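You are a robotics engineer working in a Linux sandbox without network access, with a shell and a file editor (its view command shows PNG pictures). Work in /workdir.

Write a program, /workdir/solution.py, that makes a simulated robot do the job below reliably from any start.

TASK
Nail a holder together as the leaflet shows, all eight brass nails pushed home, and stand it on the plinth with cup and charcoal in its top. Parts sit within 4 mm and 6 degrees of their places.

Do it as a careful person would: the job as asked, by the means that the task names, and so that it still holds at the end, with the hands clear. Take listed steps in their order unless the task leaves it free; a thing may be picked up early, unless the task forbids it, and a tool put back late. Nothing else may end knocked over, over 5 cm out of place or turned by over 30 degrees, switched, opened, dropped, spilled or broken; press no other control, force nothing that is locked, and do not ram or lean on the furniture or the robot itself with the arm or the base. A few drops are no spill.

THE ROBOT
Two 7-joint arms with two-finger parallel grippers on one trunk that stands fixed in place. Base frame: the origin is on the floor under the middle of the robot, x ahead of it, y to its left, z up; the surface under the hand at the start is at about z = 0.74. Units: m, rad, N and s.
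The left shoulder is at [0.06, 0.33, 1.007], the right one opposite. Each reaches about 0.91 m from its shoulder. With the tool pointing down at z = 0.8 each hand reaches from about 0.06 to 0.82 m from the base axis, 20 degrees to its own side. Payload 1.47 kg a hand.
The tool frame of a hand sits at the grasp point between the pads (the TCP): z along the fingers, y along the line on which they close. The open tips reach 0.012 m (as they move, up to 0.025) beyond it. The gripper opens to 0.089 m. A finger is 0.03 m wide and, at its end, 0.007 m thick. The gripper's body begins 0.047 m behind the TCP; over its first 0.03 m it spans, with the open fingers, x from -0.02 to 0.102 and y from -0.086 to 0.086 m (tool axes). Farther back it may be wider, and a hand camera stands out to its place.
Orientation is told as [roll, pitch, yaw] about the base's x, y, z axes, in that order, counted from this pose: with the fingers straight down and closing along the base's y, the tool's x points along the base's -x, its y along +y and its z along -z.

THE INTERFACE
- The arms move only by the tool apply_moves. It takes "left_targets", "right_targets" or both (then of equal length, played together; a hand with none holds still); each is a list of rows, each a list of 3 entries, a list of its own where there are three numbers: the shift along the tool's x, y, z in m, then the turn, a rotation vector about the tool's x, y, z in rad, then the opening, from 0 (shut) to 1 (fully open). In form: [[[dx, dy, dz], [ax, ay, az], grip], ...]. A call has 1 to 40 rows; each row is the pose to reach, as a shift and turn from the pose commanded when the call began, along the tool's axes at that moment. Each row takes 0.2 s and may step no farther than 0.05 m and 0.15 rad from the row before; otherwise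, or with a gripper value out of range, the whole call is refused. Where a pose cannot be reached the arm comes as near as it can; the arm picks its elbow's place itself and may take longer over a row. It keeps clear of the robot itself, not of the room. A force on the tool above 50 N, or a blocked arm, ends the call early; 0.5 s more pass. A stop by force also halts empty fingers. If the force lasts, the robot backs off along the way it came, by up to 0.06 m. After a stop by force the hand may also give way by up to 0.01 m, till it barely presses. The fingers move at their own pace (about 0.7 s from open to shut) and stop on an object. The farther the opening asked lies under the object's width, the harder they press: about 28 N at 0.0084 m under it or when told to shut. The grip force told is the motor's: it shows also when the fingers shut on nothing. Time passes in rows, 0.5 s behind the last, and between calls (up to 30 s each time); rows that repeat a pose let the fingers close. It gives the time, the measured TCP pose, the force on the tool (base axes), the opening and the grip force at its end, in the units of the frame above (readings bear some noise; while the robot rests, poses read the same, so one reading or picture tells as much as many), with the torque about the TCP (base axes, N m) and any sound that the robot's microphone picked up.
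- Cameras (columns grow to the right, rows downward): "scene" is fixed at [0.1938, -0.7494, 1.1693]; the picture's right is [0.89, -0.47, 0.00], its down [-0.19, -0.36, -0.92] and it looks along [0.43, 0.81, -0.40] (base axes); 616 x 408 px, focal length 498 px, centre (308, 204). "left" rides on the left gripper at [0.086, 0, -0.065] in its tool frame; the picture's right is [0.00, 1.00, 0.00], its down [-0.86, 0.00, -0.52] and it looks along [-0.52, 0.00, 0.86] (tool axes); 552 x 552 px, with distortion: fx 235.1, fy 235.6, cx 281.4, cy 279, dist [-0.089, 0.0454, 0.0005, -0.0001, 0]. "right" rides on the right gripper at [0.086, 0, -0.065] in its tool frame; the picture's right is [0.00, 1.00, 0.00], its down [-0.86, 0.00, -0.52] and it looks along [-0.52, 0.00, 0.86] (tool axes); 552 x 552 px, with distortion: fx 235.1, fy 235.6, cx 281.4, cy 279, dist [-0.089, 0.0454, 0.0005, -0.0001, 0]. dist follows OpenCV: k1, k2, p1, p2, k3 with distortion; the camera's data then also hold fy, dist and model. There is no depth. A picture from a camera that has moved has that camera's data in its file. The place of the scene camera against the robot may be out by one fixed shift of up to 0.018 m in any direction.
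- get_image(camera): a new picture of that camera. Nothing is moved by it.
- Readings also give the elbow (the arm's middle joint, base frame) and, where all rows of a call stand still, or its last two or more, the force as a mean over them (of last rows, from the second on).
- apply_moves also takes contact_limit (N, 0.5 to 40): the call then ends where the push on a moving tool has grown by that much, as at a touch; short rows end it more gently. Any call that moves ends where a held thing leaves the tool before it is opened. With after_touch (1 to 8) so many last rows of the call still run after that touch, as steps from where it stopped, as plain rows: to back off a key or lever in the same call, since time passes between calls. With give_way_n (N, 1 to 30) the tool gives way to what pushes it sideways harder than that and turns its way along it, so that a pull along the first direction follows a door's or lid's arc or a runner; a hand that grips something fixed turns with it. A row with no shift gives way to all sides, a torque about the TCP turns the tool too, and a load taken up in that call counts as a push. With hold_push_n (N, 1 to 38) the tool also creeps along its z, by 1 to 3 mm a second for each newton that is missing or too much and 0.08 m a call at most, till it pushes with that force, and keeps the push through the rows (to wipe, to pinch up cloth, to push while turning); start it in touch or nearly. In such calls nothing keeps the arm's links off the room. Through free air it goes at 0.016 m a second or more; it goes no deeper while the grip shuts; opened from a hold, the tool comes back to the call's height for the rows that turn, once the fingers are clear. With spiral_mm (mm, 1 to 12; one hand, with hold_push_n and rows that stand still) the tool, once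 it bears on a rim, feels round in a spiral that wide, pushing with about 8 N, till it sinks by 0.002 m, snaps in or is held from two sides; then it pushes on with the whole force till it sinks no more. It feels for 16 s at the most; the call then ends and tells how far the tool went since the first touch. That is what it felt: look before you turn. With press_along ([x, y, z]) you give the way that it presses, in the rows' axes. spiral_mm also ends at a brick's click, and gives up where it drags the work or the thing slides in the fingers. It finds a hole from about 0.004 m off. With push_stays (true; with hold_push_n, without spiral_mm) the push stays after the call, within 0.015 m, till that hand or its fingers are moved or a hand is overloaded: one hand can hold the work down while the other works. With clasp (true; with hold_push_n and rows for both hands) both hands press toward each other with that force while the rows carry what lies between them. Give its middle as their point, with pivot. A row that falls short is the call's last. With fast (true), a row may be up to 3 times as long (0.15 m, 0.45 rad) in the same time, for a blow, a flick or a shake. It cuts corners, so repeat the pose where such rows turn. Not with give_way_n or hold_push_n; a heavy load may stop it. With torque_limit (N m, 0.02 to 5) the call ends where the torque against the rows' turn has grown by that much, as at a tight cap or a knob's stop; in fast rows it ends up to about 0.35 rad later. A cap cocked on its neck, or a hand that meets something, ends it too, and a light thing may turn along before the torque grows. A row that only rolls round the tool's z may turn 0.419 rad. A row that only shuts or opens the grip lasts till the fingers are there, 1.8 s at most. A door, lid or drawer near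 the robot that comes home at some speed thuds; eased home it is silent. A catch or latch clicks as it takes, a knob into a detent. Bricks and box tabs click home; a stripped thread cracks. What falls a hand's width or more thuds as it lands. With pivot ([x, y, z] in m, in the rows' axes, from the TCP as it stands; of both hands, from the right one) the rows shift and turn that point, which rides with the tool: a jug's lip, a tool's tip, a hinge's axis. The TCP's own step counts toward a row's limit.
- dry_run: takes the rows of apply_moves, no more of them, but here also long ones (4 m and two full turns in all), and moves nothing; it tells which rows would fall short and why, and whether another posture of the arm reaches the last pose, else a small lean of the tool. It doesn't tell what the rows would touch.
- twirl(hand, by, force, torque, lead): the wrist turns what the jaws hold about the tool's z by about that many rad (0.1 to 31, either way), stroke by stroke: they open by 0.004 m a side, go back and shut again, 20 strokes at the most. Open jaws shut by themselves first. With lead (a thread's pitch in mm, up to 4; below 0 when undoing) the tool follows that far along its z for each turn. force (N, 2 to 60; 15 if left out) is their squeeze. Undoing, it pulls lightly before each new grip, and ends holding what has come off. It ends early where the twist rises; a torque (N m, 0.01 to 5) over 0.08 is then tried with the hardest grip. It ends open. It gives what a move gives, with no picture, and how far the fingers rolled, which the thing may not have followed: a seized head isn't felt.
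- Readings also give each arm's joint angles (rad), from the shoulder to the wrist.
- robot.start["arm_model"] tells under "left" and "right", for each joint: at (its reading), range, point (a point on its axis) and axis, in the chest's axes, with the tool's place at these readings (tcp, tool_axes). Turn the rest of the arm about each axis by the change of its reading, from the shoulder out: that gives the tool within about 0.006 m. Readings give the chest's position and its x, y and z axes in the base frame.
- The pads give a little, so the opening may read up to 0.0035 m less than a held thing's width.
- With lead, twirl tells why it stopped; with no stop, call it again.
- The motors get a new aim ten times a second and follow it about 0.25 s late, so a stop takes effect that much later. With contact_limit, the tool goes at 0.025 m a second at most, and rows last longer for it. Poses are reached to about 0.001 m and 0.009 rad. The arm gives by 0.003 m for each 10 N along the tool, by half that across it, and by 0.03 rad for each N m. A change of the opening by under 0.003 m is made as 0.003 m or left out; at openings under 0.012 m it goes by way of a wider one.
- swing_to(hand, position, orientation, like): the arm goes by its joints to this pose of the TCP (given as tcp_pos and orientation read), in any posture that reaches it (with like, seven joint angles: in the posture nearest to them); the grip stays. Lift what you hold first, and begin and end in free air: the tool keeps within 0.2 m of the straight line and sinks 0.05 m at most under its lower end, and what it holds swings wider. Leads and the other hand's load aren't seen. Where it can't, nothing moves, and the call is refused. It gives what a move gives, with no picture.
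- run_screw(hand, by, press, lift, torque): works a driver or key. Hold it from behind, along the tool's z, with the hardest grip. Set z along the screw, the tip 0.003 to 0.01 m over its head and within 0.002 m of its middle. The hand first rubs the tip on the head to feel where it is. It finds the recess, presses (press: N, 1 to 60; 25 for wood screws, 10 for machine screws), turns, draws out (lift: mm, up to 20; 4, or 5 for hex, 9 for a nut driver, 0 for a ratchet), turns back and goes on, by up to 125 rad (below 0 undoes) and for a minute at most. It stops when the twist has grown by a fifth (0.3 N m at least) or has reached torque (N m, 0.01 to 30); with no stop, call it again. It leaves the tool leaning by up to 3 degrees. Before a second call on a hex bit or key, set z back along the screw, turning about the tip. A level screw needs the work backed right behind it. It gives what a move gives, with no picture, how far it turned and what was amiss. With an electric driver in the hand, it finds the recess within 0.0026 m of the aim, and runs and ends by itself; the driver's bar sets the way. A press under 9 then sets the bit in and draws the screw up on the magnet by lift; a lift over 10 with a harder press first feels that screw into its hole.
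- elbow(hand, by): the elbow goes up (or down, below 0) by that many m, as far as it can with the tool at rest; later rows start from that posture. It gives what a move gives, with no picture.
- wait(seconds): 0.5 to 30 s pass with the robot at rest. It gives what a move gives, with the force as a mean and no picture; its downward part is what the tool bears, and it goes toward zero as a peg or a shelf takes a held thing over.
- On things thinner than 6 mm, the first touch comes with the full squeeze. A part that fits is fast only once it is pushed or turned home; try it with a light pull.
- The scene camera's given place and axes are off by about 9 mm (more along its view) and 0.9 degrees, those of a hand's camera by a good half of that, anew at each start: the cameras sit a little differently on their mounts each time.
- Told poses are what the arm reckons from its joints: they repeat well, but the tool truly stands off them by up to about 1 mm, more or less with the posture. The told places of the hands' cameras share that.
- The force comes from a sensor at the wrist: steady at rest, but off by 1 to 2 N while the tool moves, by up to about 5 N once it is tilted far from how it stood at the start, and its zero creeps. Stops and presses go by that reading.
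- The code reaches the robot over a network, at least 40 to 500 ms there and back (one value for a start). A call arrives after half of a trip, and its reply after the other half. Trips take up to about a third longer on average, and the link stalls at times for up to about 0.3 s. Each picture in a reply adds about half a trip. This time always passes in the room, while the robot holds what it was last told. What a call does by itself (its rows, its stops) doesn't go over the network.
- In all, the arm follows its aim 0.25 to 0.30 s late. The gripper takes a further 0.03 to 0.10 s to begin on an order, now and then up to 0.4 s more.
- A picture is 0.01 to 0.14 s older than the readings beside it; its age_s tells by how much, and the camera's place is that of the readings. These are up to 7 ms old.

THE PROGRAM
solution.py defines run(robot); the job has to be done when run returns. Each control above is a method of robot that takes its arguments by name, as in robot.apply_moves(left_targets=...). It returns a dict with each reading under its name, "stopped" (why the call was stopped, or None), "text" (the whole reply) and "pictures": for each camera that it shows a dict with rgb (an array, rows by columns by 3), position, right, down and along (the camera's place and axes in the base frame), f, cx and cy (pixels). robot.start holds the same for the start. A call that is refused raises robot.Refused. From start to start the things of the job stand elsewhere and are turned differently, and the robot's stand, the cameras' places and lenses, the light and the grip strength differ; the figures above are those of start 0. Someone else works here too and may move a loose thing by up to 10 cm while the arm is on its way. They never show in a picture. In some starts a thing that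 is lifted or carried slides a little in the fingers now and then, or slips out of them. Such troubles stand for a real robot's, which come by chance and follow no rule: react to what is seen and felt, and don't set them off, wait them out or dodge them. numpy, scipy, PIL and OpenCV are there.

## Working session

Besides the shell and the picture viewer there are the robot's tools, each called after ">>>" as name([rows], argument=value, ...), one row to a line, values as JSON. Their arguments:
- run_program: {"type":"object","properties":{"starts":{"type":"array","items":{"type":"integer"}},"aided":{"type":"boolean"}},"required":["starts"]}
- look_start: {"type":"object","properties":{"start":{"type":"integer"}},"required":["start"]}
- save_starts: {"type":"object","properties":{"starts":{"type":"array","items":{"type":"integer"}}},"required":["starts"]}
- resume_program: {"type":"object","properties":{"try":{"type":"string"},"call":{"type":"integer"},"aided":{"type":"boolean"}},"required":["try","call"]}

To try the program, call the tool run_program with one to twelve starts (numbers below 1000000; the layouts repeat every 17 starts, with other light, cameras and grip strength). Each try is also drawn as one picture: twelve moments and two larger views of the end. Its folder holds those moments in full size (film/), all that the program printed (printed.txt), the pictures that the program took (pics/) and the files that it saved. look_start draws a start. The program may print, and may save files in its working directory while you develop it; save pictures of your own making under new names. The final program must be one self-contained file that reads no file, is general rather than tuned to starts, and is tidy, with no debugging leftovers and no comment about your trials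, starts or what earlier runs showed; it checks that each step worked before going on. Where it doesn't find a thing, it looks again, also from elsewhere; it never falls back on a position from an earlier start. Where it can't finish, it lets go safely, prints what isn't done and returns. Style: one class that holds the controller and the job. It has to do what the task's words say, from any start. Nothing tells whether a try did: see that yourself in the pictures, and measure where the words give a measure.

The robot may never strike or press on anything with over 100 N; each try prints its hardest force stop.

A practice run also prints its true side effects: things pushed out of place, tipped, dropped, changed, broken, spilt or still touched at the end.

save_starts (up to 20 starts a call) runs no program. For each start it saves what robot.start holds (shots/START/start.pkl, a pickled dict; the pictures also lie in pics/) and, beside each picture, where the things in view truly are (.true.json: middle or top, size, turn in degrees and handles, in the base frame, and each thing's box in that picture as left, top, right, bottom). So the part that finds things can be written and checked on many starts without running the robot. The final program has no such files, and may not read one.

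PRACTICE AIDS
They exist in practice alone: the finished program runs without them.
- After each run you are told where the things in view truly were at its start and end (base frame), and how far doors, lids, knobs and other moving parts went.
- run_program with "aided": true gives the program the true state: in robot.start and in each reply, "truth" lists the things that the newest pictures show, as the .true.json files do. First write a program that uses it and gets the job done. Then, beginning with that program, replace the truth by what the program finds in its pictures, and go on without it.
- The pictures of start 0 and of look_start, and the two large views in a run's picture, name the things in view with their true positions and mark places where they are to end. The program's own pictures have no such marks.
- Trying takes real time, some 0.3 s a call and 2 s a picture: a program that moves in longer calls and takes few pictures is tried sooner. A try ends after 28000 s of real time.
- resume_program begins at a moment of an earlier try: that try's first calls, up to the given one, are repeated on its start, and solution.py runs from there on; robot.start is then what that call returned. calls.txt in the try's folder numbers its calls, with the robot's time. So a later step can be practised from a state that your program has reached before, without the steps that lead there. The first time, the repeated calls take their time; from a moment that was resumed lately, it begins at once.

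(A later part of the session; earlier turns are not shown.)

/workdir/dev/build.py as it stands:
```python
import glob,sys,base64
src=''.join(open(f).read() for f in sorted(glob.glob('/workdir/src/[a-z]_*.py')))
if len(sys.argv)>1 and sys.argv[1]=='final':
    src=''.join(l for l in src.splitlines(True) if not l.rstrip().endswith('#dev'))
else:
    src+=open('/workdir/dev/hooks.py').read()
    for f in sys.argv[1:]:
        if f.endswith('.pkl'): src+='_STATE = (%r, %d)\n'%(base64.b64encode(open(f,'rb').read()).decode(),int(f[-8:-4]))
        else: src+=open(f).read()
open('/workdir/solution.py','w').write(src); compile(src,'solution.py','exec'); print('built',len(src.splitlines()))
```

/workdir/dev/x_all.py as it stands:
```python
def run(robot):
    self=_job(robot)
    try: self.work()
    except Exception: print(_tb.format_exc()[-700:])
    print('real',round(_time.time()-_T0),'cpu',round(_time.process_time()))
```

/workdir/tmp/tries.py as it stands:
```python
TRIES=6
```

>>> run_program(starts=[17,18,19,20,21,22,23,24,25,26,27,29], aided=true)

```text
start 17: the program ran to its end; ended at 316 s after 146 calls; force stops 0; side effects: hj nail3 is still touched; picture: runs/027_start17/film.png
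truly, at the start (base frame, m): small plinth middle [0.582, -0.112, 0.76], turned -143.0 degrees; drilled side panel middle [0.465, 0.355, 0.78], turned -90.0 degrees; drilled side panel middle [0.417, 0.355, 0.78], turned -90.0 degrees; drilled keyhole panel middle [0.603, 0.369, 0.764], turned 173.0 degrees; drilled keyhole panel middle [0.618, 0.493, 0.764], turned 173.0 degrees; tin cup middle [0.433, -0.009, 0.76], turned 56.0 degrees; charcoal tablet middle [0.487, -0.308, 0.748], turned 15.0 degrees; brass dome nail middle [0.419, -0.34, 0.744], turned 139.0 degrees; brass dome nail middle [0.396, 0.097, 0.744], turned -157.0 degrees; brass dome nail middle [0.663, -0.347, 0.744], turned -26.0 degrees; brass dome nail middle [0.427, 0.167, 0.744], turned 12.0 degrees; slotted block middle [0.441, 0.355, 0.754], turned -90.0 degrees; nail block middle [0.462, -0.17, 0.746], turned -90.0 degrees; leaflet middle [0.79, 0.081, 0.873], turned -90.0 degrees; panel rest middle [0.61, 0.429, 0.75], turned -97.0 degrees
truly, at the end (base frame, m): small plinth middle [0.582, -0.112, 0.76], turned -143.0 degrees; drilled side panel middle [0.583, 0.233, 0.802], turned -175.0 degrees; drilled side panel middle [0.583, 0.158, 0.802], turned 175.0 degrees; drilled keyhole panel middle [0.603, 0.369, 0.764], turned 173.0 degrees; drilled keyhole panel middle [0.584, 0.196, 0.834], turned -180.0 degrees; tin cup middle [0.433, -0.009, 0.76], turned 56.0 degrees; charcoal tablet middle [0.487, -0.308, 0.748], turned 15.0 degrees; brass dome nail middle [0.419, -0.34, 0.744], turned 139.0 degrees; brass dome nail middle [0.769, -0.264, 0.744], turned -87.0 degrees; brass dome nail middle [0.659, -0.259, 0.744], turned 104.0 degrees; brass dome nail middle [0.534, 0.162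, 0.833], turned -75.0 degrees; brass dome nail middle [0.663, -0.347, 0.744], turned -26.0 degrees; brass dome nail middle [0.684, -0.177, 0.744], turned -83.0 degrees; brass dome nail middle [0.605, -0.25, 0.744], turned -136.0 degrees; slotted block middle [0.441, 0.355, 0.754], turned -90.0 degrees; nail block middle [0.462, -0.17, 0.746], turned -90.0 degrees
n.py", line 2222, in run
    try: self.work()
         ~~~~~~~~~^^
  File "solution.py", line 2149, in work
    trouble = self.persist(steps[:number + 1])
  File "solution.py", line 2115, in persist
    step(*arguments)
    ~~~~^^^^^^^^^^^^
  File "solution.py", line 2052, in nail
    self.set_nail(name, hole)
    ~~~~~~~~~~~~~^^^^^^^^^^^^
  File "solution.py", line 2043, in set_nail
    self.log("pushed to", (inverse(mouth) @ self.held(hand).pose)[:3, 3] / MM + (0, 0, 20), self.force(hand), "lean", lean)  #dev
                                                                                                                      ^^^^
NameError: name 'lean' is not defined. Did you mean: 'len'?

real 613 cpu 84

start 18: the program ran to its end; ended at 265 s after 132 calls; force stops 0; side effects: hj nail0 is still touched; picture: runs/027_start18/film.png
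truly, at the start (base frame, m): small plinth middle [0.607, -0.075, 0.76], turned -90.0 degrees; drilled side panel middle [0.441, 0.482, 0.78], turned -88.0 degrees; drilled side panel middle [0.393, 0.481, 0.78], turned -88.0 degrees; drilled keyhole panel middle [0.702, 0.436, 0.764], turned -152.0 degrees; drilled keyhole panel middle [0.642, 0.546, 0.764], turned -152.0 degrees; tin cup middle [0.574, -0.222, 0.76], turned 88.0 degrees; charcoal tablet middle [0.461, -0.274, 0.748], turned -50.0 degrees; brass dome nail middle [0.4, 0.079, 0.744], turned -108.0 degrees; brass dome nail middle [0.522, -0.311, 0.744], turned 138.0 degrees; brass dome nail middle [0.524, -0.069, 0.744], turned -119.0 degrees; brass dome nail middle [0.389, -0.226, 0.744], turned -62.0 degrees; brass dome nail middle [0.393, 0.031, 0.744], turned -4.0 degrees; brass dome nail middle [0.468, 0.051, 0.744], turned -33.0 degrees; nail block middle [0.462, -0.12, 0.746], turned -90.0 degrees; leaflet middle [0.798, 0.123, 0.873], turned -91.0 degrees; slotted block middle [0.417, 0.481, 0.754], turned -88.0 degrees
truly, at the end (base frame, m): small plinth middle [0.607, -0.075, 0.76], turned -90.0 degrees; drilled side panel middle [0.583, 0.283, 0.802], turned -175.0 degrees; drilled side panel middle [0.583, 0.208, 0.802], turned 175.0 degrees; drilled keyhole panel middle [0.702, 0.437, 0.764], turned -152.0 degrees; drilled keyhole panel middle [0.584, 0.246, 0.834], turned -180.0 degrees; tin cup middle [0.574, -0.222, 0.76], turned 88.0 degrees; charcoal tablet middle [0.461, -0.274, 0.748], turned -50.0 degrees; brass dome nail middle [0.534, 0.212, 0.832], turned 105.0 degrees; brass dome nail middle [0.654, -0.25, 0.744], turned -133.0 degrees; brass dome nail middle [0.522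, -0.311, 0.744], turned 138.0 degrees; brass dome nail middle [0.524, -0.069, 0.744], turned -119.0 degrees; brass dome nail middle [0.389, -0.226, 0.744], turned -62.0 degrees; brass dome nail middle [0.644, -0.007, 0.744], turned 178.0 degrees; brass dome nail middle [0.393, 0.031, 0.744], turned -4.0 degrees; brass dome nail middle [0.468, 0.051, 0.744], turned -33.0 degrees; nail block middle [0.462, -0.12, 0.746], turned -90.0 degrees
n.py", line 2222, in run
    try: self.work()
         ~~~~~~~~~^^
  File "solution.py", line 2149, in work
    trouble = self.persist(steps[:number + 1])
  File "solution.py", line 2115, in persist
    step(*arguments)
    ~~~~^^^^^^^^^^^^
  File "solution.py", line 2052, in nail
    self.set_nail(name, hole)
    ~~~~~~~~~~~~~^^^^^^^^^^^^
  File "solution.py", line 2043, in set_nail
    self.log("pushed to", (inverse(mouth) @ self.held(hand).pose)[:3, 3] / MM + (0, 0, 20), self.force(hand), "lean", lean)  #dev
                                                                                                                      ^^^^
NameError: name 'lean' is not defined. Did you mean: 'len'?

real 590 cpu 86

start 19: the program ran to its end; ended at 244 s after 116 calls; force stops 0; side effects: hj nail2 is still touched; picture: runs/027_start19/film.png
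truly, at the start (base frame, m): small plinth middle [0.564, -0.067, 0.76], turned -80.0 degrees; drilled side panel middle [0.412, 0.458, 0.78], turned -72.0 degrees; drilled side panel middle [0.366, 0.443, 0.78], turned -72.0 degrees; drilled keyhole panel middle [0.55, 0.413, 0.764], turned 180.0 degrees; drilled keyhole panel middle [0.55, 0.538, 0.764], turned 180.0 degrees; tin cup middle [0.633, -0.209, 0.76], turned 63.0 degrees; charcoal tablet middle [0.546, -0.2, 0.748], turned -102.0 degrees; brass dome nail middle [0.423, -0.254, 0.744], turned 9.0 degrees; brass dome nail middle [0.384, 0.086, 0.744], turned 111.0 degrees; brass dome nail middle [0.476, -0.147, 0.744], turned -92.0 degrees; brass dome nail middle [0.345, 0.03, 0.744], turned 135.0 degrees; nail block middle [0.412, -0.12, 0.746], turned -90.0 degrees; slotted block middle [0.389, 0.451, 0.754], turned -72.0 degrees
truly, at the end (base frame, m): small plinth middle [0.564, -0.067, 0.76], turned -80.0 degrees; drilled side panel middle [0.533, 0.283, 0.802], turned -175.0 degrees; drilled side panel middle [0.533, 0.208, 0.802], turned 175.0 degrees; drilled keyhole panel middle [0.55, 0.413, 0.764], turned 180.0 degrees; drilled keyhole panel middle [0.533, 0.245, 0.834], turned 180.0 degrees; tin cup middle [0.633, -0.209, 0.76], turned 63.0 degrees; charcoal tablet middle [0.546, -0.2, 0.748], turned -102.0 degrees; brass dome nail middle [0.521, -0.263, 0.744], turned 100.0 degrees; brass dome nail middle [0.423, -0.254, 0.744], turned 9.0 degrees; brass dome nail middle [0.483, 0.212, 0.83], turned -62.0 degrees; brass dome nail middle [0.609, 0.011, 0.744], turned -12.0 degrees; brass dome nail middle [0.476, -0.147, 0.744], turned -92.0 degrees; brass dome nail middle [0.345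, 0.03, 0.744], turned 135.0 degrees; leaflet middle [0.753, 0.157, 0.873], turned -90.0 degrees; slotted block middle [0.389, 0.45, 0.754], turned -72.0 degrees; panel rest middle [0.55, 0.473, 0.75], turned -90.0 degrees
n.py", line 2222, in run
    try: self.work()
         ~~~~~~~~~^^
  File "solution.py", line 2149, in work
    trouble = self.persist(steps[:number + 1])
  File "solution.py", line 2115, in persist
    step(*arguments)
    ~~~~^^^^^^^^^^^^
  File "solution.py", line 2052, in nail
    self.set_nail(name, hole)
    ~~~~~~~~~~~~~^^^^^^^^^^^^
  File "solution.py", line 2043, in set_nail
    self.log("pushed to", (inverse(mouth) @ self.held(hand).pose)[:3, 3] / MM + (0, 0, 20), self.force(hand), "lean", lean)  #dev
                                                                                                                      ^^^^
NameError: name 'lean' is not defined. Did you mean: 'len'?

real 552 cpu 85

start 20: the program ran to its end; ended at 279 s after 132 calls; force stops 0; side effects: hj face1 is still touched; hj nail7 is still touched; picture: runs/027_start20/film.png
truly, at the start (base frame, m): small plinth middle [0.663, -0.139, 0.76], turned 70.0 degrees; drilled side panel middle [0.515, 0.335, 0.78], turned -74.0 degrees; drilled side panel middle [0.469, 0.322, 0.78], turned -74.0 degrees; drilled keyhole panel middle [0.642, 0.291, 0.764], turned 179.0 degrees; drilled keyhole panel middle [0.644, 0.416, 0.764], turned 179.0 degrees; tin cup middle [0.669, -0.343, 0.76], turned 102.0 degrees; charcoal tablet middle [0.576, -0.337, 0.748], turned 176.0 degrees; brass dome nail middle [0.436, -0.114, 0.744], turned -171.0 degrees; brass dome nail middle [0.433, -0.318, 0.744], turned -173.0 degrees; brass dome nail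 middle [0.457, -0.171, 0.744], turned 82.0 degrees; brass dome nail middle [0.478, 0.081, 0.744], turned -156.0 degrees; brass dome nail middle [0.458, -0.213, 0.744], turned -114.0 degrees; brass dome nail middle [0.573, -0.115, 0.744], turned -175.0 degrees; nail block middle [0.512, -0.22, 0.746], turned -90.0 degrees
truly, at the end (base frame, m): small plinth middle [0.663, -0.139, 0.76], turned 70.0 degrees; drilled side panel middle [0.633, 0.108, 0.802], turned 175.0 degrees; drilled side panel middle [0.633, 0.183, 0.802], turned -175.0 degrees; drilled keyhole panel middle [0.642, 0.291, 0.764], turned 179.0 degrees; drilled keyhole panel middle [0.633, 0.146, 0.834], turned 180.0 degrees; tin cup middle [0.669, -0.343, 0.76], turned 102.0 degrees; charcoal tablet middle [0.576, -0.337, 0.748], turned 176.0 degrees; brass dome nail middle [0.436, -0.114, 0.744], turned -171.0 degrees; brass dome nail middle [0.433, -0.318, 0.744], turned -173.0 degrees; brass dome nail middle [0.457, -0.171, 0.744], turned 82.0 degrees; brass dome nail middle [0.478, 0.081, 0.744], turned -156.0 degrees; brass dome nail middle [0.458, -0.213, 0.744], turned -114.0 degrees; brass dome nail middle [0.729, -0.225, 0.744], turned -52.0 degrees; brass dome nail middle [0.583, 0.112, 0.83], turned -87.0 degrees; nail block middle [0.512, -0.22, 0.746], turned -90.0 degrees; slotted block middle [0.492, 0.329, 0.754], turned -74.0 degrees
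truly, parts that move: light switch turns from -8 (shut) to 8 (open) degrees: 8 at the start, 8 to 8 on the way, 8 at the end
n.py", line 2222, in run
    try: self.work()
         ~~~~~~~~~^^
  File "solution.py", line 2149, in work
    trouble = self.persist(steps[:number + 1])
  File "solution.py", line 2115, in persist
    step(*arguments)
    ~~~~^^^^^^^^^^^^
  File "solution.py", line 2052, in nail
    self.set_nail(name, hole)
    ~~~~~~~~~~~~~^^^^^^^^^^^^
  File "solution.py", line 2043, in set_nail
    self.log("pushed to", (inverse(mouth) @ self.held(hand).pose)[:3, 3] / MM + (0, 0, 20), self.force(hand), "lean", lean)  #dev
                                                                                                                      ^^^^
NameError: name 'lean' is not defined. Did you mean: 'len'?

real 602 cpu 94

start 21: the program ran to its end; ended at 261 s after 117 calls; force stops 0; side effects: hj nail5 is still touched; picture: runs/027_start21/film.png
truly, at the start (base frame, m): small plinth middle [0.305, 0.037, 0.76], turned -8.0 degrees; drilled side panel middle [0.359, 0.286, 0.78], turned -99.0 degrees; drilled side panel middle [0.312, 0.294, 0.78], turned -99.0 degrees; drilled keyhole panel middle [0.498, 0.289, 0.764], turned 179.0 degrees; drilled keyhole panel middle [0.5, 0.414, 0.764], turned 179.0 degrees; tin cup middle [0.602, -0.26, 0.76], turned -100.0 degrees; charcoal tablet middle [0.302, -0.4, 0.748], turned -149.0 degrees; brass dome nail middle [0.527, -0.173, 0.744], turned -132.0 degrees; brass dome nail middle [0.291, -0.293, 0.744], turned -16.0 degrees; brass dome nail middle [0.439, -0.459, 0.744], turned 161.0 degrees; brass dome nail middle [0.533, -0.225, 0.744], turned 133.0 degrees; brass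 dome nail middle [0.47, -0.223, 0.744], turned 168.0 degrees; brass dome nail middle [0.441, -0.168, 0.744], turned -63.0 degrees; brass dome nail middle [0.441, -0.268, 0.744], turned 112.0 degrees; brass dome nail middle [0.668, -0.354, 0.744], turned 66.0 degrees; nail block middle [0.362, -0.27, 0.746], turned -90.0 degrees
truly, at the end (base frame, m): small plinth middle [0.305, 0.037, 0.76], turned -8.0 degrees; drilled side panel middle [0.482, 0.133, 0.802], turned -175.0 degrees; drilled side panel middle [0.482, 0.057, 0.802], turned 175.0 degrees; drilled keyhole panel middle [0.483, 0.095, 0.834], turned 180.0 degrees; drilled keyhole panel middle [0.5, 0.414, 0.764], turned 179.0 degrees; tin cup middle [0.602, -0.26, 0.76], turned -100.0 degrees; charcoal tablet middle [0.302, -0.4, 0.748], turned -149.0 degrees; brass dome nail middle [0.527, -0.173, 0.744], turned -132.0 degrees; brass dome nail middle [0.291, -0.293, 0.744], turned -16.0 degrees; brass dome nail middle [0.439, -0.459, 0.744], turned 161.0 degrees; brass dome nail middle [0.533, -0.225, 0.744], turned 133.0 degrees; brass dome nail middle [0.47, -0.223, 0.744], turned 168.0 degrees; brass dome nail middle [0.432, 0.061, 0.831], turned -88.0 degrees; brass dome nail middle [0.441, -0.268, 0.744], turned 112.0 degrees; brass dome nail middle [0.668, -0.354, 0.744], turned 66.0 degrees; nail block middle [0.362, -0.27, 0.746], turned -90.0 degrees
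n.py", line 2222, in run
    try: self.work()
         ~~~~~~~~~^^
  File "solution.py", line 2149, in work
    trouble = self.persist(steps[:number + 1])
  File "solution.py", line 2115, in persist
    step(*arguments)
    ~~~~^^^^^^^^^^^^
  File "solution.py", line 2052, in nail
    self.set_nail(name, hole)
    ~~~~~~~~~~~~~^^^^^^^^^^^^
  File "solution.py", line 2043, in set_nail
    self.log("pushed to", (inverse(mouth) @ self.held(hand).pose)[:3, 3] / MM + (0, 0, 20), self.force(hand), "lean", lean)  #dev
                                                                                                                      ^^^^
NameError: name 'lean' is not defined. Did you mean: 'len'?

real 576 cpu 86

start 22: the program ran to its end; ended at 252 s after 117 calls; force stops 0; side effects: hj nail0 is still touched; hj face1 is still touched; picture: runs/027_start22/film.png
truly, at the start (base frame, m): small plinth middle [0.504, -0.115, 0.76], turned 163.0 degrees; drilled side panel middle [0.352, 0.428, 0.78], turned -81.0 degrees; drilled side panel middle [0.304, 0.421, 0.78], turned -81.0 degrees; drilled keyhole panel middle [0.474, 0.342, 0.764], turned 180.0 degrees; drilled keyhole panel middle [0.475, 0.467, 0.764], turned 180.0 degrees; tin cup middle [0.49, -0.268, 0.76], turned -102.0 degrees; charcoal tablet middle [0.566, -0.285, 0.748], turned 1.0 degrees; brass dome nail middle [0.336, -0.018, 0.744], turned 91.0 degrees; brass dome nail middle [0.281, 0.126, 0.744], turned -56.0 degrees; brass dome nail middle [0.29, -0.113, 0.744], turned 168.0 degrees; brass dome nail middle [0.288, 0.015, 0.744], turned -150.0 degrees; brass dome nail middle [0.337, -0.072, 0.744], turned 64.0 degrees; brass dome nail middle [0.355, -0.322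, 0.744], turned 171.0 degrees; brass dome nail middle [0.622, -0.195, 0.744], turned -156.0 degrees; brass dome nail middle [0.381, -0.107, 0.744], turned 59.0 degrees; nail block middle [0.361, -0.243, 0.746], turned -90.0 degrees
truly, at the end (base frame, m): small plinth middle [0.504, -0.115, 0.76], turned 163.0 degrees; drilled side panel middle [0.483, 0.233, 0.802], turned -175.0 degrees; drilled side panel middle [0.483, 0.157, 0.802], turned 175.0 degrees; drilled keyhole panel middle [0.474, 0.342, 0.764], turned 180.0 degrees; drilled keyhole panel middle [0.484, 0.194, 0.834], turned -180.0 degrees; tin cup middle [0.49, -0.268, 0.76], turned -102.0 degrees; charcoal tablet middle [0.566, -0.285, 0.748], turned 1.0 degrees; brass dome nail middle [0.433, 0.161, 0.83], turned -103.0 degrees; brass dome nail middle [0.281, 0.126, 0.744], turned -56.0 degrees; brass dome nail middle [0.29, -0.113, 0.744], turned 168.0 degrees; brass dome nail middle [0.288, 0.015, 0.744], turned -150.0 degrees; brass dome nail middle [0.337, -0.072, 0.744], turned 64.0 degrees; brass dome nail middle [0.355, -0.322, 0.744], turned 171.0 degrees; brass dome nail middle [0.622, -0.195, 0.744], turned -156.0 degrees; brass dome nail middle [0.381, -0.107, 0.744], turned 59.0 degrees; nail block middle [0.361, -0.243, 0.746], turned -90.0 degrees
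n.py", line 2222, in run
    try: self.work()
         ~~~~~~~~~^^
  File "solution.py", line 2149, in work
    trouble = self.persist(steps[:number + 1])
  File "solution.py", line 2115, in persist
    step(*arguments)
    ~~~~^^^^^^^^^^^^
  File "solution.py", line 2052, in nail
    self.set_nail(name, hole)
    ~~~~~~~~~~~~~^^^^^^^^^^^^
  File "solution.py", line 2043, in set_nail
    self.log("pushed to", (inverse(mouth) @ self.held(hand).pose)[:3, 3] / MM + (0, 0, 20), self.force(hand), "lean", lean)  #dev
                                                                                                                      ^^^^
NameError: name 'lean' is not defined. Did you mean: 'len'?

real 536 cpu 83

start 23: the program ran to its end; ended at 275 s after 126 calls; force stops 0; side effects: hj nail5 is still touched; picture: runs/027_start23/film.png
truly, at the start (base frame, m): small plinth middle [0.435, -0.163, 0.76], turned -102.0 degrees; drilled side panel middle [0.301, 0.376, 0.78], turned -105.0 degrees; drilled side panel middle [0.255, 0.388, 0.78], turned -105.0 degrees; drilled keyhole panel middle [0.439, 0.306, 0.764], turned -180.0 degrees; drilled keyhole panel middle [0.438, 0.431, 0.764], turned -180.0 degrees; tin cup middle [0.443, -0.294, 0.76], turned -149.0 degrees; charcoal tablet middle [0.274, -0.036, 0.748], turned -171.0 degrees; brass dome nail middle [0.229, -0.036, 0.744], turned 139.0 degrees; brass dome nail middle [0.28, -0.381, 0.744], turned 114.0 degrees; brass dome nail middle [0.315, -0.332, 0.744], turned 86.0 degrees; brass dome nail middle [0.247, 0.079, 0.744], turned -152.0 degrees; brass dome nail middle [0.264, 0.039, 0.744], turned 52.0 degrees; brass dome nail middle [0.299, -0.119, 0.744], turned 6.0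 degrees; brass dome nail middle [0.366, -0.433, 0.744], turned -115.0 degrees; nail block middle [0.312, -0.22, 0.746], turned -90.0 degrees; leaflet middle [0.648, 0.046, 0.873], turned -91.0 degrees
truly, at the end (base frame, m): small plinth middle [0.435, -0.163, 0.76], turned -102.0 degrees; drilled side panel middle [0.433, 0.182, 0.802], turned -175.0 degrees; drilled side panel middle [0.433, 0.107, 0.802], turned 175.0 degrees; drilled keyhole panel middle [0.439, 0.306, 0.764], turned -180.0 degrees; drilled keyhole panel middle [0.433, 0.145, 0.834], turned -180.0 degrees; tin cup middle [0.443, -0.294, 0.76], turned -149.0 degrees; charcoal tablet middle [0.274, -0.036, 0.748], turned -171.0 degrees; brass dome nail middle [0.229, -0.036, 0.744], turned 139.0 degrees; brass dome nail middle [0.619, -0.268, 0.744], turned 135.0 degrees; brass dome nail middle [0.247, 0.079, 0.744], turned -152.0 degrees; brass dome nail middle [0.383, 0.111, 0.831], turned -72.0 degrees; brass dome nail middle [0.299, -0.119, 0.744], turned 6.0 degrees; panel rest middle [0.439, 0.366, 0.75], turned -90.0 degrees; leaflet middle [0.648, 0.046, 0.873], turned -91.0 degrees; slotted block middle [0.278, 0.382, 0.754], turned -105.0 degrees; brass thumb nut middle [0.43, 0.7, 0.747], turned -90.0 degrees
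n.py", line 2222, in run
    try: self.work()
         ~~~~~~~~~^^
  File "solution.py", line 2149, in work
    trouble = self.persist(steps[:number + 1])
  File "solution.py", line 2115, in persist
    step(*arguments)
    ~~~~^^^^^^^^^^^^
  File "solution.py", line 2052, in nail
    self.set_nail(name, hole)
    ~~~~~~~~~~~~~^^^^^^^^^^^^
  File "solution.py", line 2043, in set_nail
    self.log("pushed to", (inverse(mouth) @ self.held(hand).pose)[:3, 3] / MM + (0, 0, 20), self.force(hand), "lean", lean)  #dev
                                                                                                                      ^^^^
NameError: name 'lean' is not defined. Did you mean: 'len'?

real 580 cpu 88

start 24: the program ran to its end; ended at 347 s after 143 calls; force stops 0; side effects: hj nail7 is still touched; picture: runs/027_start24/film.png
truly, at the start (base frame, m): small plinth middle [0.554, -0.366, 0.76], turned 125.0 degrees; drilled side panel middle [0.335, 0.212, 0.78], turned -90.0 degrees; drilled side panel middle [0.287, 0.211, 0.78], turned -90.0 degrees; drilled keyhole panel middle [0.531, 0.297, 0.764], turned -179.0 degrees; drilled keyhole panel middle [0.529, 0.422, 0.764], turned -179.0 degrees; tin cup middle [0.31, -0.447, 0.76], turned -51.0 degrees; charcoal tablet middle [0.305, -0.149, 0.748], turned -34.0 degrees; brass dome nail middle [0.333, -0.028, 0.744], turned 120.0 degrees; brass dome nail middle [0.444, -0.348, 0.744], turned -159.0 degrees; brass dome nail middle [0.434, -0.407, 0.744], turned 148.0 degrees; brass dome nail middle [0.282, -0.205, 0.744], turned 149.0 degrees; brass dome nail middle [0.459, -0.247, 0.744], turned 76.0 degrees; brass dome nail middle [0.346, 0.036, 0.744], turned -70.0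 degrees; brass dome nail middle [0.504, -0.27, 0.744], turned 52.0 degrees; leaflet middle [0.697, -0.001, 0.873], turned -90.0 degrees; nail block middle [0.362, -0.27, 0.746], turned -90.0 degrees
truly, at the end (base frame, m): small plinth middle [0.554, -0.366, 0.76], turned 125.0 degrees; drilled side panel middle [0.483, 0.132, 0.802], turned -175.0 degrees; drilled side panel middle [0.483, 0.057, 0.802], turned 175.0 degrees; drilled keyhole panel middle [0.531, 0.297, 0.764], turned -179.0 degrees; drilled keyhole panel middle [0.483, 0.095, 0.834], turned -180.0 degrees; tin cup middle [0.31, -0.447, 0.76], turned -51.0 degrees; charcoal tablet middle [0.305, -0.149, 0.748], turned -34.0 degrees; brass dome nail middle [0.444, -0.348, 0.744], turned -159.0 degrees; brass dome nail middle [0.434, -0.407, 0.744], turned 148.0 degrees; brass dome nail middle [0.282, -0.205, 0.744], turned 149.0 degrees; brass dome nail middle [0.459, -0.247, 0.744], turned 76.0 degrees; brass dome nail middle [0.557, -0.265, 0.744], turned -73.0 degrees; brass dome nail middle [0.433, 0.061, 0.83], turned -107.0 degrees; slotted block middle [0.31, 0.212, 0.754], turned -90.0 degrees; leaflet middle [0.697, -0.001, 0.873], turned -90.0 degrees; nail block middle [0.362, -0.27, 0.746], turned -90.0 degrees
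T#83 the nail 6 isn't where it was
n.py", line 2222, in run
    try: self.work()
         ~~~~~~~~~^^
  File "solution.py", line 2149, in work
    trouble = self.persist(steps[:number + 1])
  File "solution.py", line 2115, in persist
    step(*arguments)
    ~~~~^^^^^^^^^^^^
  File "solution.py", line 2052, in nail
    self.set_nail(name, hole)
    ~~~~~~~~~~~~~^^^^^^^^^^^^
  File "solution.py", line 2043, in set_nail
    self.log("pushed to", (inverse(mouth) @ self.held(hand).pose)[:3, 3] / MM + (0, 0, 20), self.force(hand), "lean", lean)  #dev
                                                                                                                      ^^^^
NameError: name 'lean' is not defined. Did you mean: 'len'?

real 638 cpu 113

start 25: the program ran to its end; ended at 430 s after 218 calls; force stops 2, the hardest at 155 N; side effects: hj nail1 is still touched; picture: runs/027_start25/film.png
truly, at the start (base frame, m): small plinth middle [0.579, -0.049, 0.76], turned 25.0 degrees; drilled side panel middle [0.454, 0.499, 0.78], turned -98.0 degrees; drilled side panel middle [0.406, 0.506, 0.78], turned -98.0 degrees; drilled keyhole panel middle [0.622, 0.491, 0.764], turned -167.0 degrees; drilled keyhole panel middle [0.595, 0.613, 0.764], turned -167.0 degrees; tin cup middle [0.48, -0.244, 0.76], turned 152.0 degrees; charcoal tablet middle [0.663, -0.2, 0.748], turned 134.0 degrees; brass dome nail middle [0.384, -0.089, 0.744], turned 168.0 degrees; brass dome nail middle [0.408, 0.142, 0.744], turned 91.0 degrees; brass dome nail middle [0.579, -0.165, 0.744], turned -121.0 degrees; brass dome nail middle [0.395, 0.179, 0.744], turned -130.0 degrees; brass dome nail middle [0.396, -0.149, 0.744], turned -124.0 degrees; brass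 dome nail middle [0.468, 0.156, 0.744], turned 64.0 degrees; nail block middle [0.462, -0.07, 0.746], turned -90.0 degrees; leaflet middle [0.786, 0.197, 0.873], turned -90.0 degrees; slotted block middle [0.43, 0.503, 0.754], turned -98.0 degrees
truly, at the end (base frame, m): small plinth middle [0.58, -0.052, 0.76], turned 24.0 degrees; drilled side panel middle [0.583, 0.333, 0.802], turned -175.0 degrees; drilled side panel middle [0.586, 0.21, 0.786], turned -160.0 degrees; drilled keyhole panel middle [0.622, 0.491, 0.764], turned -167.0 degrees; drilled keyhole panel middle [0.583, 0.096, 0.765], turned -116.0 degrees; tin cup middle [0.48, -0.244, 0.76], turned 152.0 degrees; charcoal tablet middle [0.663, -0.2, 0.748], turned 134.0 degrees; brass dome nail middle [0.384, -0.089, 0.744], turned 168.0 degrees; brass dome nail middle [0.421, 0.299, 0.932], turned 29.0 degrees; brass dome nail middle [0.579, -0.165, 0.744], turned -121.0 degrees; brass dome nail middle [0.643, 0.06, 0.744], turned 38.0 degrees; brass dome nail middle [0.395, 0.179, 0.744], turned -130.0 degrees; brass dome nail middle [0.396, -0.149, 0.744], turned -124.0 degrees; slotted block middle [0.43, 0.503, 0.754], turned -98.0 degrees; nail block middle [0.462, -0.07, 0.746], turned -90.0 degrees; panel rest middle [0.609, 0.55, 0.75], turned -77.0 degrees
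truly, parts that move: light switch turns from -8 (shut) to 8 (open) degrees: 8 at the start, 8 to 8 on the way, 8 at the end
T#169 a nail missed its hole
T#187 a nail doesn't stand out of the fingers
T#194 a nail doesn't stand out of the fingers
T#198 the left arm was stopped on its way
T#205 a nail doesn't stand out of the fingers
T#212 a nail doesn't stand out of the fingers
Stopped because a nail doesn't stand out of the fingers. Not done: push nail 1 home in keyhole panel 1; push nail 2 home in keyhole panel 1; push nail 3 home in keyhole panel 1; push nail 4 home in keyhole panel 1; turn it over into bay B; lay keyhole panel 2 on; push nail 1 home in keyhole panel 2; push nail 2 home in keyhole panel 2; push nail 3 home in keyhole panel 2; push nail 4 home in keyhole panel 2; stand the holder on the plinth; hang the cup in the holder; lay the charcoal in the cup
real 753 cpu 124

start 26: the program ran to its end; ended at 281 s after 134 calls; force stops 0; side effects: hj nail1 is still touched; hj face1 is still touched; picture: runs/027_start26/film.png
truly, at the start (base frame, m): small plinth middle [0.553, -0.188, 0.76], turned -77.0 degrees; drilled side panel middle [0.414, 0.326, 0.78], turned -104.0 degrees; drilled side panel middle [0.367, 0.338, 0.78], turned -104.0 degrees; drilled keyhole panel middle [0.558, 0.344, 0.764], turned 170.0 degrees; drilled keyhole panel middle [0.58, 0.467, 0.764], turned 170.0 degrees; tin cup middle [0.642, -0.362, 0.76], turned 169.0 degrees; charcoal tablet middle [0.455, -0.393, 0.748], turned 168.0 degrees; brass dome nail middle [0.532, -0.338, 0.744], turned -128.0 degrees; brass dome nail middle [0.387, 0.049, 0.744], turned 7.0 degrees; brass dome nail middle [0.411, -0.363, 0.744], turned 56.0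 degrees; brass dome nail middle [0.351, 0.01, 0.744], turned -23.0 degrees; brass dome nail middle [0.353, -0.35, 0.744], turned 29.0 degrees; brass dome nail middle [0.527, -0.28, 0.744], turned 38.0 degrees; brass dome nail middle [0.342, -0.306, 0.744], turned -82.0 degrees; brass dome nail middle [0.39, -0.083, 0.744], turned -47.0 degrees; leaflet middle [0.746, 0.04, 0.873], turned -90.0 degrees
truly, at the end (base frame, m): small plinth middle [0.553, -0.188, 0.76], turned -77.0 degrees; drilled side panel middle [0.533, 0.183, 0.802], turned -175.0 degrees; drilled side panel middle [0.532, 0.107, 0.802], turned 175.0 degrees; drilled keyhole panel middle [0.558, 0.344, 0.764], turned 170.0 degrees; drilled keyhole panel middle [0.532, 0.145, 0.834], turned -180.0 degrees; tin cup middle [0.642, -0.362, 0.76], turned 169.0 degrees; charcoal tablet middle [0.455, -0.393, 0.748], turned 168.0 degrees; brass dome nail middle [0.482, 0.111, 0.83], turned -83.0 degrees; brass dome nail middle [0.411, -0.363, 0.744], turned 56.0 degrees; brass dome nail middle [0.351, 0.01, 0.744], turned -23.0 degrees; brass dome nail middle [0.353, -0.35, 0.744], turned 29.0 degrees; brass dome nail middle [0.342, -0.306, 0.744], turned -82.0 degrees; brass dome nail middle [0.39, -0.083, 0.744], turned -47.0 degrees; nail block middle [0.412, -0.22, 0.746], turned -90.0 degrees; slotted block middle [0.39, 0.332, 0.754], turned -104.0 degrees; leaflet middle [0.746, 0.04, 0.873], turned -90.0 degrees
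n.py", line 2222, in run
    try: self.work()
         ~~~~~~~~~^^
  File "solution.py", line 2149, in work
    trouble = self.persist(steps[:number + 1])
  File "solution.py", line 2115, in persist
    step(*arguments)
    ~~~~^^^^^^^^^^^^
  File "solution.py", line 2052, in nail
    self.set_nail(name, hole)
    ~~~~~~~~~~~~~^^^^^^^^^^^^
  File "solution.py", line 2043, in set_nail
    self.log("pushed to", (inverse(mouth) @ self.held(hand).pose)[:3, 3] / MM + (0, 0, 20), self.force(hand), "lean", lean)  #dev
                                                                                                                      ^^^^
NameError: name 'lean' is not defined. Did you mean: 'len'?

real 604 cpu 92

start 27: the program ran to its end; ended at 726 s after 309 calls; force stops 0; side effects: none; picture: runs/027_start27/film.png
truly, at the start (base frame, m): small plinth middle [0.576, -0.227, 0.76], turned -96.0 degrees; drilled side panel middle [0.47, 0.322, 0.78], turned -98.0 degrees; drilled side panel middle [0.423, 0.328, 0.78], turned -98.0 degrees; drilled keyhole panel middle [0.628, 0.295, 0.764], turned -169.0 degrees; drilled keyhole panel middle [0.603, 0.417, 0.764], turned -169.0 degrees; tin cup middle [0.566, -0.368, 0.76], turned -112.0 degrees; charcoal tablet middle [0.413, -0.065, 0.748], turned 28.0 degrees; brass dome nail middle [0.555, -0.468, 0.744], turned -173.0 degrees; brass dome nail middle [0.641, -0.38, 0.744], turned -63.0 degrees; brass dome nail middle [0.683, -0.445, 0.744], turned 176.0 degrees; brass dome nail middle [0.673, -0.289, 0.744], turned -168.0 degrees; brass dome nail middle [0.42, -0.01, 0.744], turned 172.0 degrees; slotted block middle [0.447, 0.325, 0.754], turned -98.0 degrees; nail block middle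 [0.462, -0.27, 0.746], turned -90.0 degrees; panel rest middle [0.616, 0.353, 0.75], turned -79.0 degrees; leaflet middle [0.796, -0.01, 0.873], turned -90.0 degrees
truly, at the end (base frame, m): small plinth middle [0.576, -0.227, 0.76], turned -96.0 degrees; drilled side panel middle [0.582, 0.133, 0.802], turned -175.0 degrees; drilled side panel middle [0.585, -0.009, 0.772], turned 145.0 degrees; drilled keyhole panel middle [0.628, 0.295, 0.764], turned -169.0 degrees; drilled keyhole panel middle [0.584, 0.093, 0.822], turned 180.0 degrees; tin cup middle [0.566, -0.368, 0.76], turned -112.0 degrees; charcoal tablet middle [0.413, -0.065, 0.748], turned 28.0 degrees; brass dome nail middle [0.555, -0.468, 0.744], turned -173.0 degrees; brass dome nail middle [0.641, -0.38, 0.744], turned -63.0 degrees; brass dome nail middle [0.683, -0.445, 0.744], turned 176.0 degrees; brass dome nail middle [0.672, -0.254, 0.744], turned 98.0 degrees; brass dome nail middle [0.673, -0.289, 0.744], turned -168.0 degrees; brass dome nail middle [0.386, 0.049, 0.743], turned -173.0 degrees; brass dome nail middle [0.713, -0.279, 0.744], turned 76.0 degrees; nail block middle [0.462, -0.27, 0.746], turned -90.0 degrees; slotted block middle [0.446, 0.325, 0.754], turned -98.0 degrees
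T#166 a nail missed its hole
T#188 the keyhole panel 1 isn't where it was
T#250 the keyhole panel 1 doesn't sit in its place
T#266 the keyhole panel 1 isn't where it was
T#292 the keyhole panel 1 doesn't sit in its place
T#308 the keyhole panel 1 doesn't sit in its place
Stopped because the keyhole panel 1 doesn't sit in its place. Not done: push nail 1 home in keyhole panel 1; push nail 2 home in keyhole panel 1; push nail 3 home in keyhole panel 1; push nail 4 home in keyhole panel 1; turn it over into bay B; lay keyhole panel 2 on; push nail 1 home in keyhole panel 2; push nail 2 home in keyhole panel 2; push nail 3 home in keyhole panel 2; push nail 4 home in keyhole panel 2; stand the holder on the plinth; hang the cup in the holder; lay the charcoal in the cup
real 1011 cpu 205

start 29: the program ran to its end; ended at 283 s after 119 calls; force stops 0; side effects: hj nail4 is still touched; picture: runs/027_start29/film.png
truly, at the start (base frame, m): small plinth middle [0.742, -0.065, 0.76], turned 16.0 degrees; drilled side panel middle [0.61, 0.378, 0.78], turned -105.0 degrees; drilled side panel middle [0.564, 0.391, 0.78], turned -105.0 degrees; drilled keyhole panel middle [0.744, 0.429, 0.764], turned -172.0 degrees; drilled keyhole panel middle [0.727, 0.553, 0.764], turned -172.0 degrees; tin cup middle [0.9, -0.221, 0.76], turned 8.0 degrees; charcoal tablet middle [0.757, -0.245, 0.748], turned -87.0 degrees; brass dome nail middle [0.549, -0.018, 0.744], turned 116.0 degrees; nail block middle [0.612, -0.12, 0.746], turned -90.0 degrees; slotted block middle [0.587, 0.384, 0.754], turned -105.0 degrees
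truly, at the end (base frame, m): small plinth middle [0.742, -0.065, 0.76], turned 16.0 degrees; drilled side panel middle [0.732, 0.208, 0.802], turned 175.0 degrees; drilled keyhole panel middle [0.744, 0.429, 0.764], turned -172.0 degrees; drilled keyhole panel middle [0.732, 0.246, 0.834], turned 180.0 degrees; tin cup middle [0.9, -0.221, 0.76], turned 8.0 degrees; charcoal tablet middle [0.757, -0.245, 0.748], turned -87.0 degrees; brass dome nail middle [0.617, 0.206, 0.744], turned 39.0 degrees; brass dome nail middle [0.549, -0.018, 0.744], turned 116.0 degrees; brass dome nail middle [0.6, 0.051, 0.744], turned 69.0 degrees; brass dome nail middle [0.644, -0.006, 0.744], turned 154.0 degrees; brass dome nail middle [0.682, 0.212, 0.829], turned -103.0 degrees; brass dome nail middle [0.827, 0.011, 0.744], turned -38.0 degrees; brass dome nail middle [0.643, -0.239, 0.744], turned 26.0 degrees; brass dome nail middle [0.56, 0.082, 0.744], turned 174.0 degrees; slotted block middle [0.587, 0.384, 0.754], turned -105.0 degrees; nail block middle [0.612, -0.12, 0.746], turned -90.0 degrees
n.py", line 2222, in run
    try: self.work()
         ~~~~~~~~~^^
  File "solution.py", line 2149, in work
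    trouble = self.persist(steps[:number + 1])
  File "solution.py", line 2115, in persist
    step(*arguments)
    ~~~~^^^^^^^^^^^^
  File "solution.py", line 2052, in nail
    self.set_nail(name, hole)
    ~~~~~~~~~~~~~^^^^^^^^^^^^
  File "solution.py", line 2043, in set_nail
    self.log("pushed to", (inverse(mouth) @ self.held(hand).pose)[:3, 3] / MM + (0, 0, 20), self.force(hand), "lean", lean)  #dev
                                                                                                                      ^^^^
NameError: name 'lean' is not defined. Did you mean: 'len'?

real 581 cpu 81
```

```bash
cd /workdir && cat >> dev/build.py <<'EOF'
import symtable,builtins
_src=open('/workdir/solution.py').read(); _top=symtable.symtable(_src,'s','exec'); _g={s.get_name() for s in _top.get_symbols() if s.is_assigned() or s.is_imported() or s.is_namespace()}; _used=set()
def _walk(t):
    for s in t.get_symbols():
        if s.is_global() and s.is_referenced():
            _used.add(s.get_name())
            if s.get_name() not in _g and not hasattr(builtins,s.get_name()) and s.get_name()!='_STATE': print('UNDEFINED',s.get_name(),'in',t.get_name())
    for c in t.get_children(): _walk(c)
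_walk(_top); print('unused:',sorted(n for n in _g-_used if not n.startswith('_') and n!='run'))
import re as _re
_defs=set(_re.findall(r'^    def (\w+)',_src,_re.M))|set(_re.findall(r'self\.(\w+)(?:, self\.\w+)* (?:=|in range)',_src))|set(_re.findall(r', self\.(\w+) =',_src))|{'log','trace','keep','save','done'}
print('unknown attrs:',sorted(set(_re.findall(r'self\.(\w+)',_src))-_defs))
EOF
sed -i 's/, self.force(hand), "lean", lean)  #dev/, self.force(hand))  #dev/' src/j_work.py; python3 dev/build.py dev/x_all.py tmp/tries.py; dev/G 027_start25 20 110 170; dev/L 027_start25 110 122 190; for s in 17 18 19 20 21 22 23 24 26 29; do grep -h "peck" runs/027_start$s/log.txt | awk '{printf "%s%s%s ", $4,":",$7}'; echo; done
```

```text
built 2225
unused: []
unknown attrs: []
#25 38s calibrated right 0.74 <[582.9 220.5 740] [0 -0 0.1]> <[-3.7 1.9 10.8] [0.2 -0.4 -0.2]>
#25 38s calibrated left 0.80 <[583 220.8 740] [0 0 0.1]> <[-1.9 0.9 -2.5] [0.9 -0 -0.3]>
#25 38s located keyhole panel 1 0.77 <[594.3 614 763.9] [0 0 12.8]>
#25 38s located keyhole panel 2 0.75 <[621.9 491.9 764] [-0 -0 12.8]>
#25 38s located side panel 1 0.58 <[453 499.7 780.2] [0 -3.5 81.7]>
#25 38s located side panel 2 0.57 <[405.4 506.6 780.1] [0 -3.5 81.7]>
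#25 38s located plinth 0.61 <[579.2 -48.2 739.3] [0 -0 25.4]>
#25 38s located nail block 0.72 <[461.8 -69.7 739.8] [0 -0 0]>
#25 38s located cup 0.34 <[480 -243.3 739.6] [0 0 151.7]>
#25 38s located charcoal 0.57 <[663.3 -199.5 747.5] [0 -0 8]>
#25 38s nail 0.24 0.94 <[400.7 -141.6 744.5] [123.6 90 0]>
#25 38s nail 0.23 0.95 <[391.5 -90.6 744.5] [-168 90 0]>
#25 38s nail 0.23 0.93 <[407.3 133.7 744.5] [-90.1 90 0]>
#25 38s nail 0.23 0.95 <[399.8 186.1 744.5] [130.3 90 0]>
#25 38s nail 0.22 0.93 <[636.3 55.6 744.5] [-38.3 90 0]>
#25 38s nail 0.21 0.93 <[463.3 148.3 744.5] [-63 90 0]>
#25 38s nail 0.19 0.94 <[672.3 -51 744.5] [-81.8 90 0]>
#25 38s nail 0.19 0.92 <[583.2 -157.6 744.5] [120.2 90 0]>
#25 38s === STEP stand side panel 1 in bay A
#25 38s fetch side panel 1 left 0.1 g1 left 0.0 g1
#27 70s refit side panel 1 0.89 <[452.9 499.1 780.2] [0 -3.5 81.5]> by[-0.05 -0.55 0.01] [-0.00 0.00 -0.10] 16
#36 86s refit side panel 1 0.90 <[583.2 334.1 893.4] [0.4 -0.4 5.1]> by[0.30 -0.47 -0.37] [0.36 0.27 -0.04] 24
#36 86s base 0.80 <[0.2 0.2 0.1] [0.1 -0 0.1]>
#43 100s base 0.74 <[-0.1 0.2 0.1] [0.1 0 0.1]>
#43 100s sits side panel 1 0.92 <[0.3 -0.7 0] [0.1 -0.1 -0.1]>
#43 100s === STEP stand side panel 2 in bay A
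#43 100s fetch side panel 2 left 0.3 g1 left 0.0 g1
#45 105s refit side panel 2 0.88 <[405 506 780] [0.1 -3.6 81.5]> by[-0.37 -0.58 -0.04] [0.04 0.07 -0.13] 6
#54 122s refit side panel 2 0.96 <[583.2 257.6 893.2] [0.1 -0.5 -4.8]> by[0.75 -0.15 -0.95] [-0.01 0.34 -0.00] 6
#54 122s base 0.78 <[0.1 0.2 0.1] [0 0 0]>
#61 136s base 0.76 <[-0.2 0.3 0.2] [0.1 0 0.1]>
#61 136s sits side panel 2 0.91 <[0.1 0.1 0.4] [0.1 -0.1 -0.1]>
#61 136s === STEP lay keyhole panel 1 on
#61 136s fetch keyhole panel 1 left 0.2 g1 left 0.6 g1
#64 140s refit keyhole panel 1 0.92 <[594.1 613.6 763.5] [-0 0.1 12.8]> by[-0.22 -0.39 -0.33] [-0.06 0.05 0.00] 3
#72 156s refit keyhole panel 1 0.90 <[582.9 295.1 858.7] [0.1 -3.6 -0]> by[0.17 -0.28 -0.14] [0.01 0.10 0.00] 7
#72 156s base 0.72 <[0.2 0.1 -0.2] [0 0 0]>
#78 165s base 0.79 <[0 0.2 0.2] [0.1 -0 0]>
#78 165s sits keyhole panel 1 0.88 <[-0.2 0.1 -0.4] [-0.1 0.1 -0.1]>
#78 165s === STEP push nail 1 home in keyhole panel 1
#78 165s fetch nail 3 right 0.9 g15 left 0.2 g1
#83 179s refit nail 3 0.95 <[407.6 132.3 744.1] [117.9 90 -151]> by[0.27 -1.37 -0.43] [-0.01 0.02 0.99] True
#94 202s refit nail 3 0.96 <[603.7 -250.5 839.5] [159.4 43.3 75.5]> by[-0.29 -0.31 0.73] [-0 -0 0] True
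#102 216s refit nail 3 0.80 <[530.9 269.1 864.5] [-176.2 1 -89.9]> by[-0.13 0.11 -0.00] [0.96 -0 -0] True
#106 224s refit keyhole panel 1 0.89 <[582.5 295.8 833.9] [-0.1 -3.6 0.1]> by[-0.00 0.04 0.04] [-0.03 -0.07 0.03] 3
#106 224s hole [-0.59 0.19 -0.03] 0.46
#106 224s refit nail 3 0.76 <[531.5 262.5 862.9] [-176.3 -0.8 -90.1]> by[0.42 -0.32 -0.00] [-0.89 -0 0] True
#106 224s in hand <[0.5 -0.2 20.7] [-0 -0.1 90]> nominal <[0 0 20.6] [0 0 90]>
#108 228s peck 0 [0.03 -0.40 -0.64]
#110 231s peck 7.5 [-0.28 -0.29 -6.25]
#110 231s move l <[528.9 262.4 868.8] [0.2 3.6 179.9]> e [-0.7 0.3 6.2] F [0.5 0.1 0.1] w 8.8 21.7 stopped in row 6 (left hand): CONTACT
#110 231s peck 7.5 [-0.2863 -0.2947 -6.2593]
#111 232s move l <[529.2 262.4 870.1] [0.2 3.6 179.9]> e [0.1 0.3 0] F [0.4 0.2 -0.1] w 8.8 21.8
#112 232s move l <[529.2 261.8 870.1] [0.2 3.5 179.9]> e [-0.7 -0.3 -0] F [-1 0.5 0.9] w 8.8 21.9
#113 234s move l <[529.9 262.4 869.4] [0.2 3.6 179.9]> e [-0.5 0.3 6.8] F [0.5 0.2 0.1] w 8.8 22.4 stopped in row 7 (left hand): CONTACT
#113 234s peck 7.5 [-0.0512 -0.2924 -6.7956]
#114 235s move l <[529.7 262.5 870.3] [0.2 3.6 179.9]> e [-0.2 0.4 0.2] F [0.7 0.3 0.1] w 8.8 22
#115 236s move l <[529.4 262.3 870.5] [0.2 3.8 179.9]> e [1.1 -0.3 0.5] F [1.5 0.5 1.8] w 8.8 21.4
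#116 238s move l <[528.6 262.7 868.9] [0.2 3.6 179.9]> e [-0.1 0.1 6.4] F [1.1 0.2 0.3] w 8.8 21.8 stopped in row 6 (left hand): CONTACT
#116 238s peck 7.5 [0.2553 -0.1176 -6.3789]
#117 239s move l <[528.8 262.8 869.8] [0.2 3.6 179.9]> e [0.5 0.2 -0.2] F [0.8 0.2 0] w 8.8 22.6
#118 240s move l <[528.8 261.7 870.3] [0.1 3.6 180]> e [-0.4 0.5 0.2] F [0.6 1 0.6] w 8.8 21.5
#119 241s move l <[529.7 261.4 870.1] [0.2 3.6 179.9]> e [0 0.2 7.5] F [0.9 0.8 0.2] w 8.8 21.8 stopped in row 4 (left hand): CONTACT
#119 241s peck 7.5 [0.4697 -0.1543 -7.5061]
#120 242s move l <[529.7 261.5 870.1] [0.2 3.6 179.9]> e [0.5 0.3 0] F [0.9 0.5 0.3] w 8.8 21.5
#121 243s move l <[530 262.6 870] [0.2 3.5 179.9]> e [-0.1 -0.3 -0.1] F [-0.7 0 0.8] w 8.8 22.4
#122 244s move l <[530.3 263 869.9] [0.2 3.6 179.9]> e [-0.2 0.1 7.3] F [0.9 0.2 0.3] w 8.8 22.2 stopped in row 5 (left hand): CONTACT
#122 244s peck 7.5 [0.2064 -0.0974 -7.2704]
0:-0.0369] 7.5:-6.055] 7.5:-5.9645] 7.5:-5.4348] 7.5:-4.3059] 7.5:-3.8802] 7.5:-3.7676] 7.5:-3.4196] 7.5:-3.2907] 7.5:-3.2348] 7.5:-2.8745] 
0:-0.4869] 7.5:-5.8044] 7.5:-4.8548] 7.5:-4.6397] 7.5:-3.768] 7.5:-3.164] 
0:-0.2684] 7.5:-2.2483] 
0:-0.5297] 7.5:-1.6207] 
0:-0.6129] 7.5:-1.8771] 
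0:-0.6554] 7.5:-1.9325] 
0:-0.4886] 7.5:-1.8814] 
0:-0.0695] 7.5:-1.887] 
0:-0.96] 7.5:-5.8894] 7.5:-5.2455] 7.5:-4.4974] 7.5:-3.7632] 7.5:-3.7246] 7.5:-2.7221] 
0:-0.5572] 7.5:-2.2477] 
```

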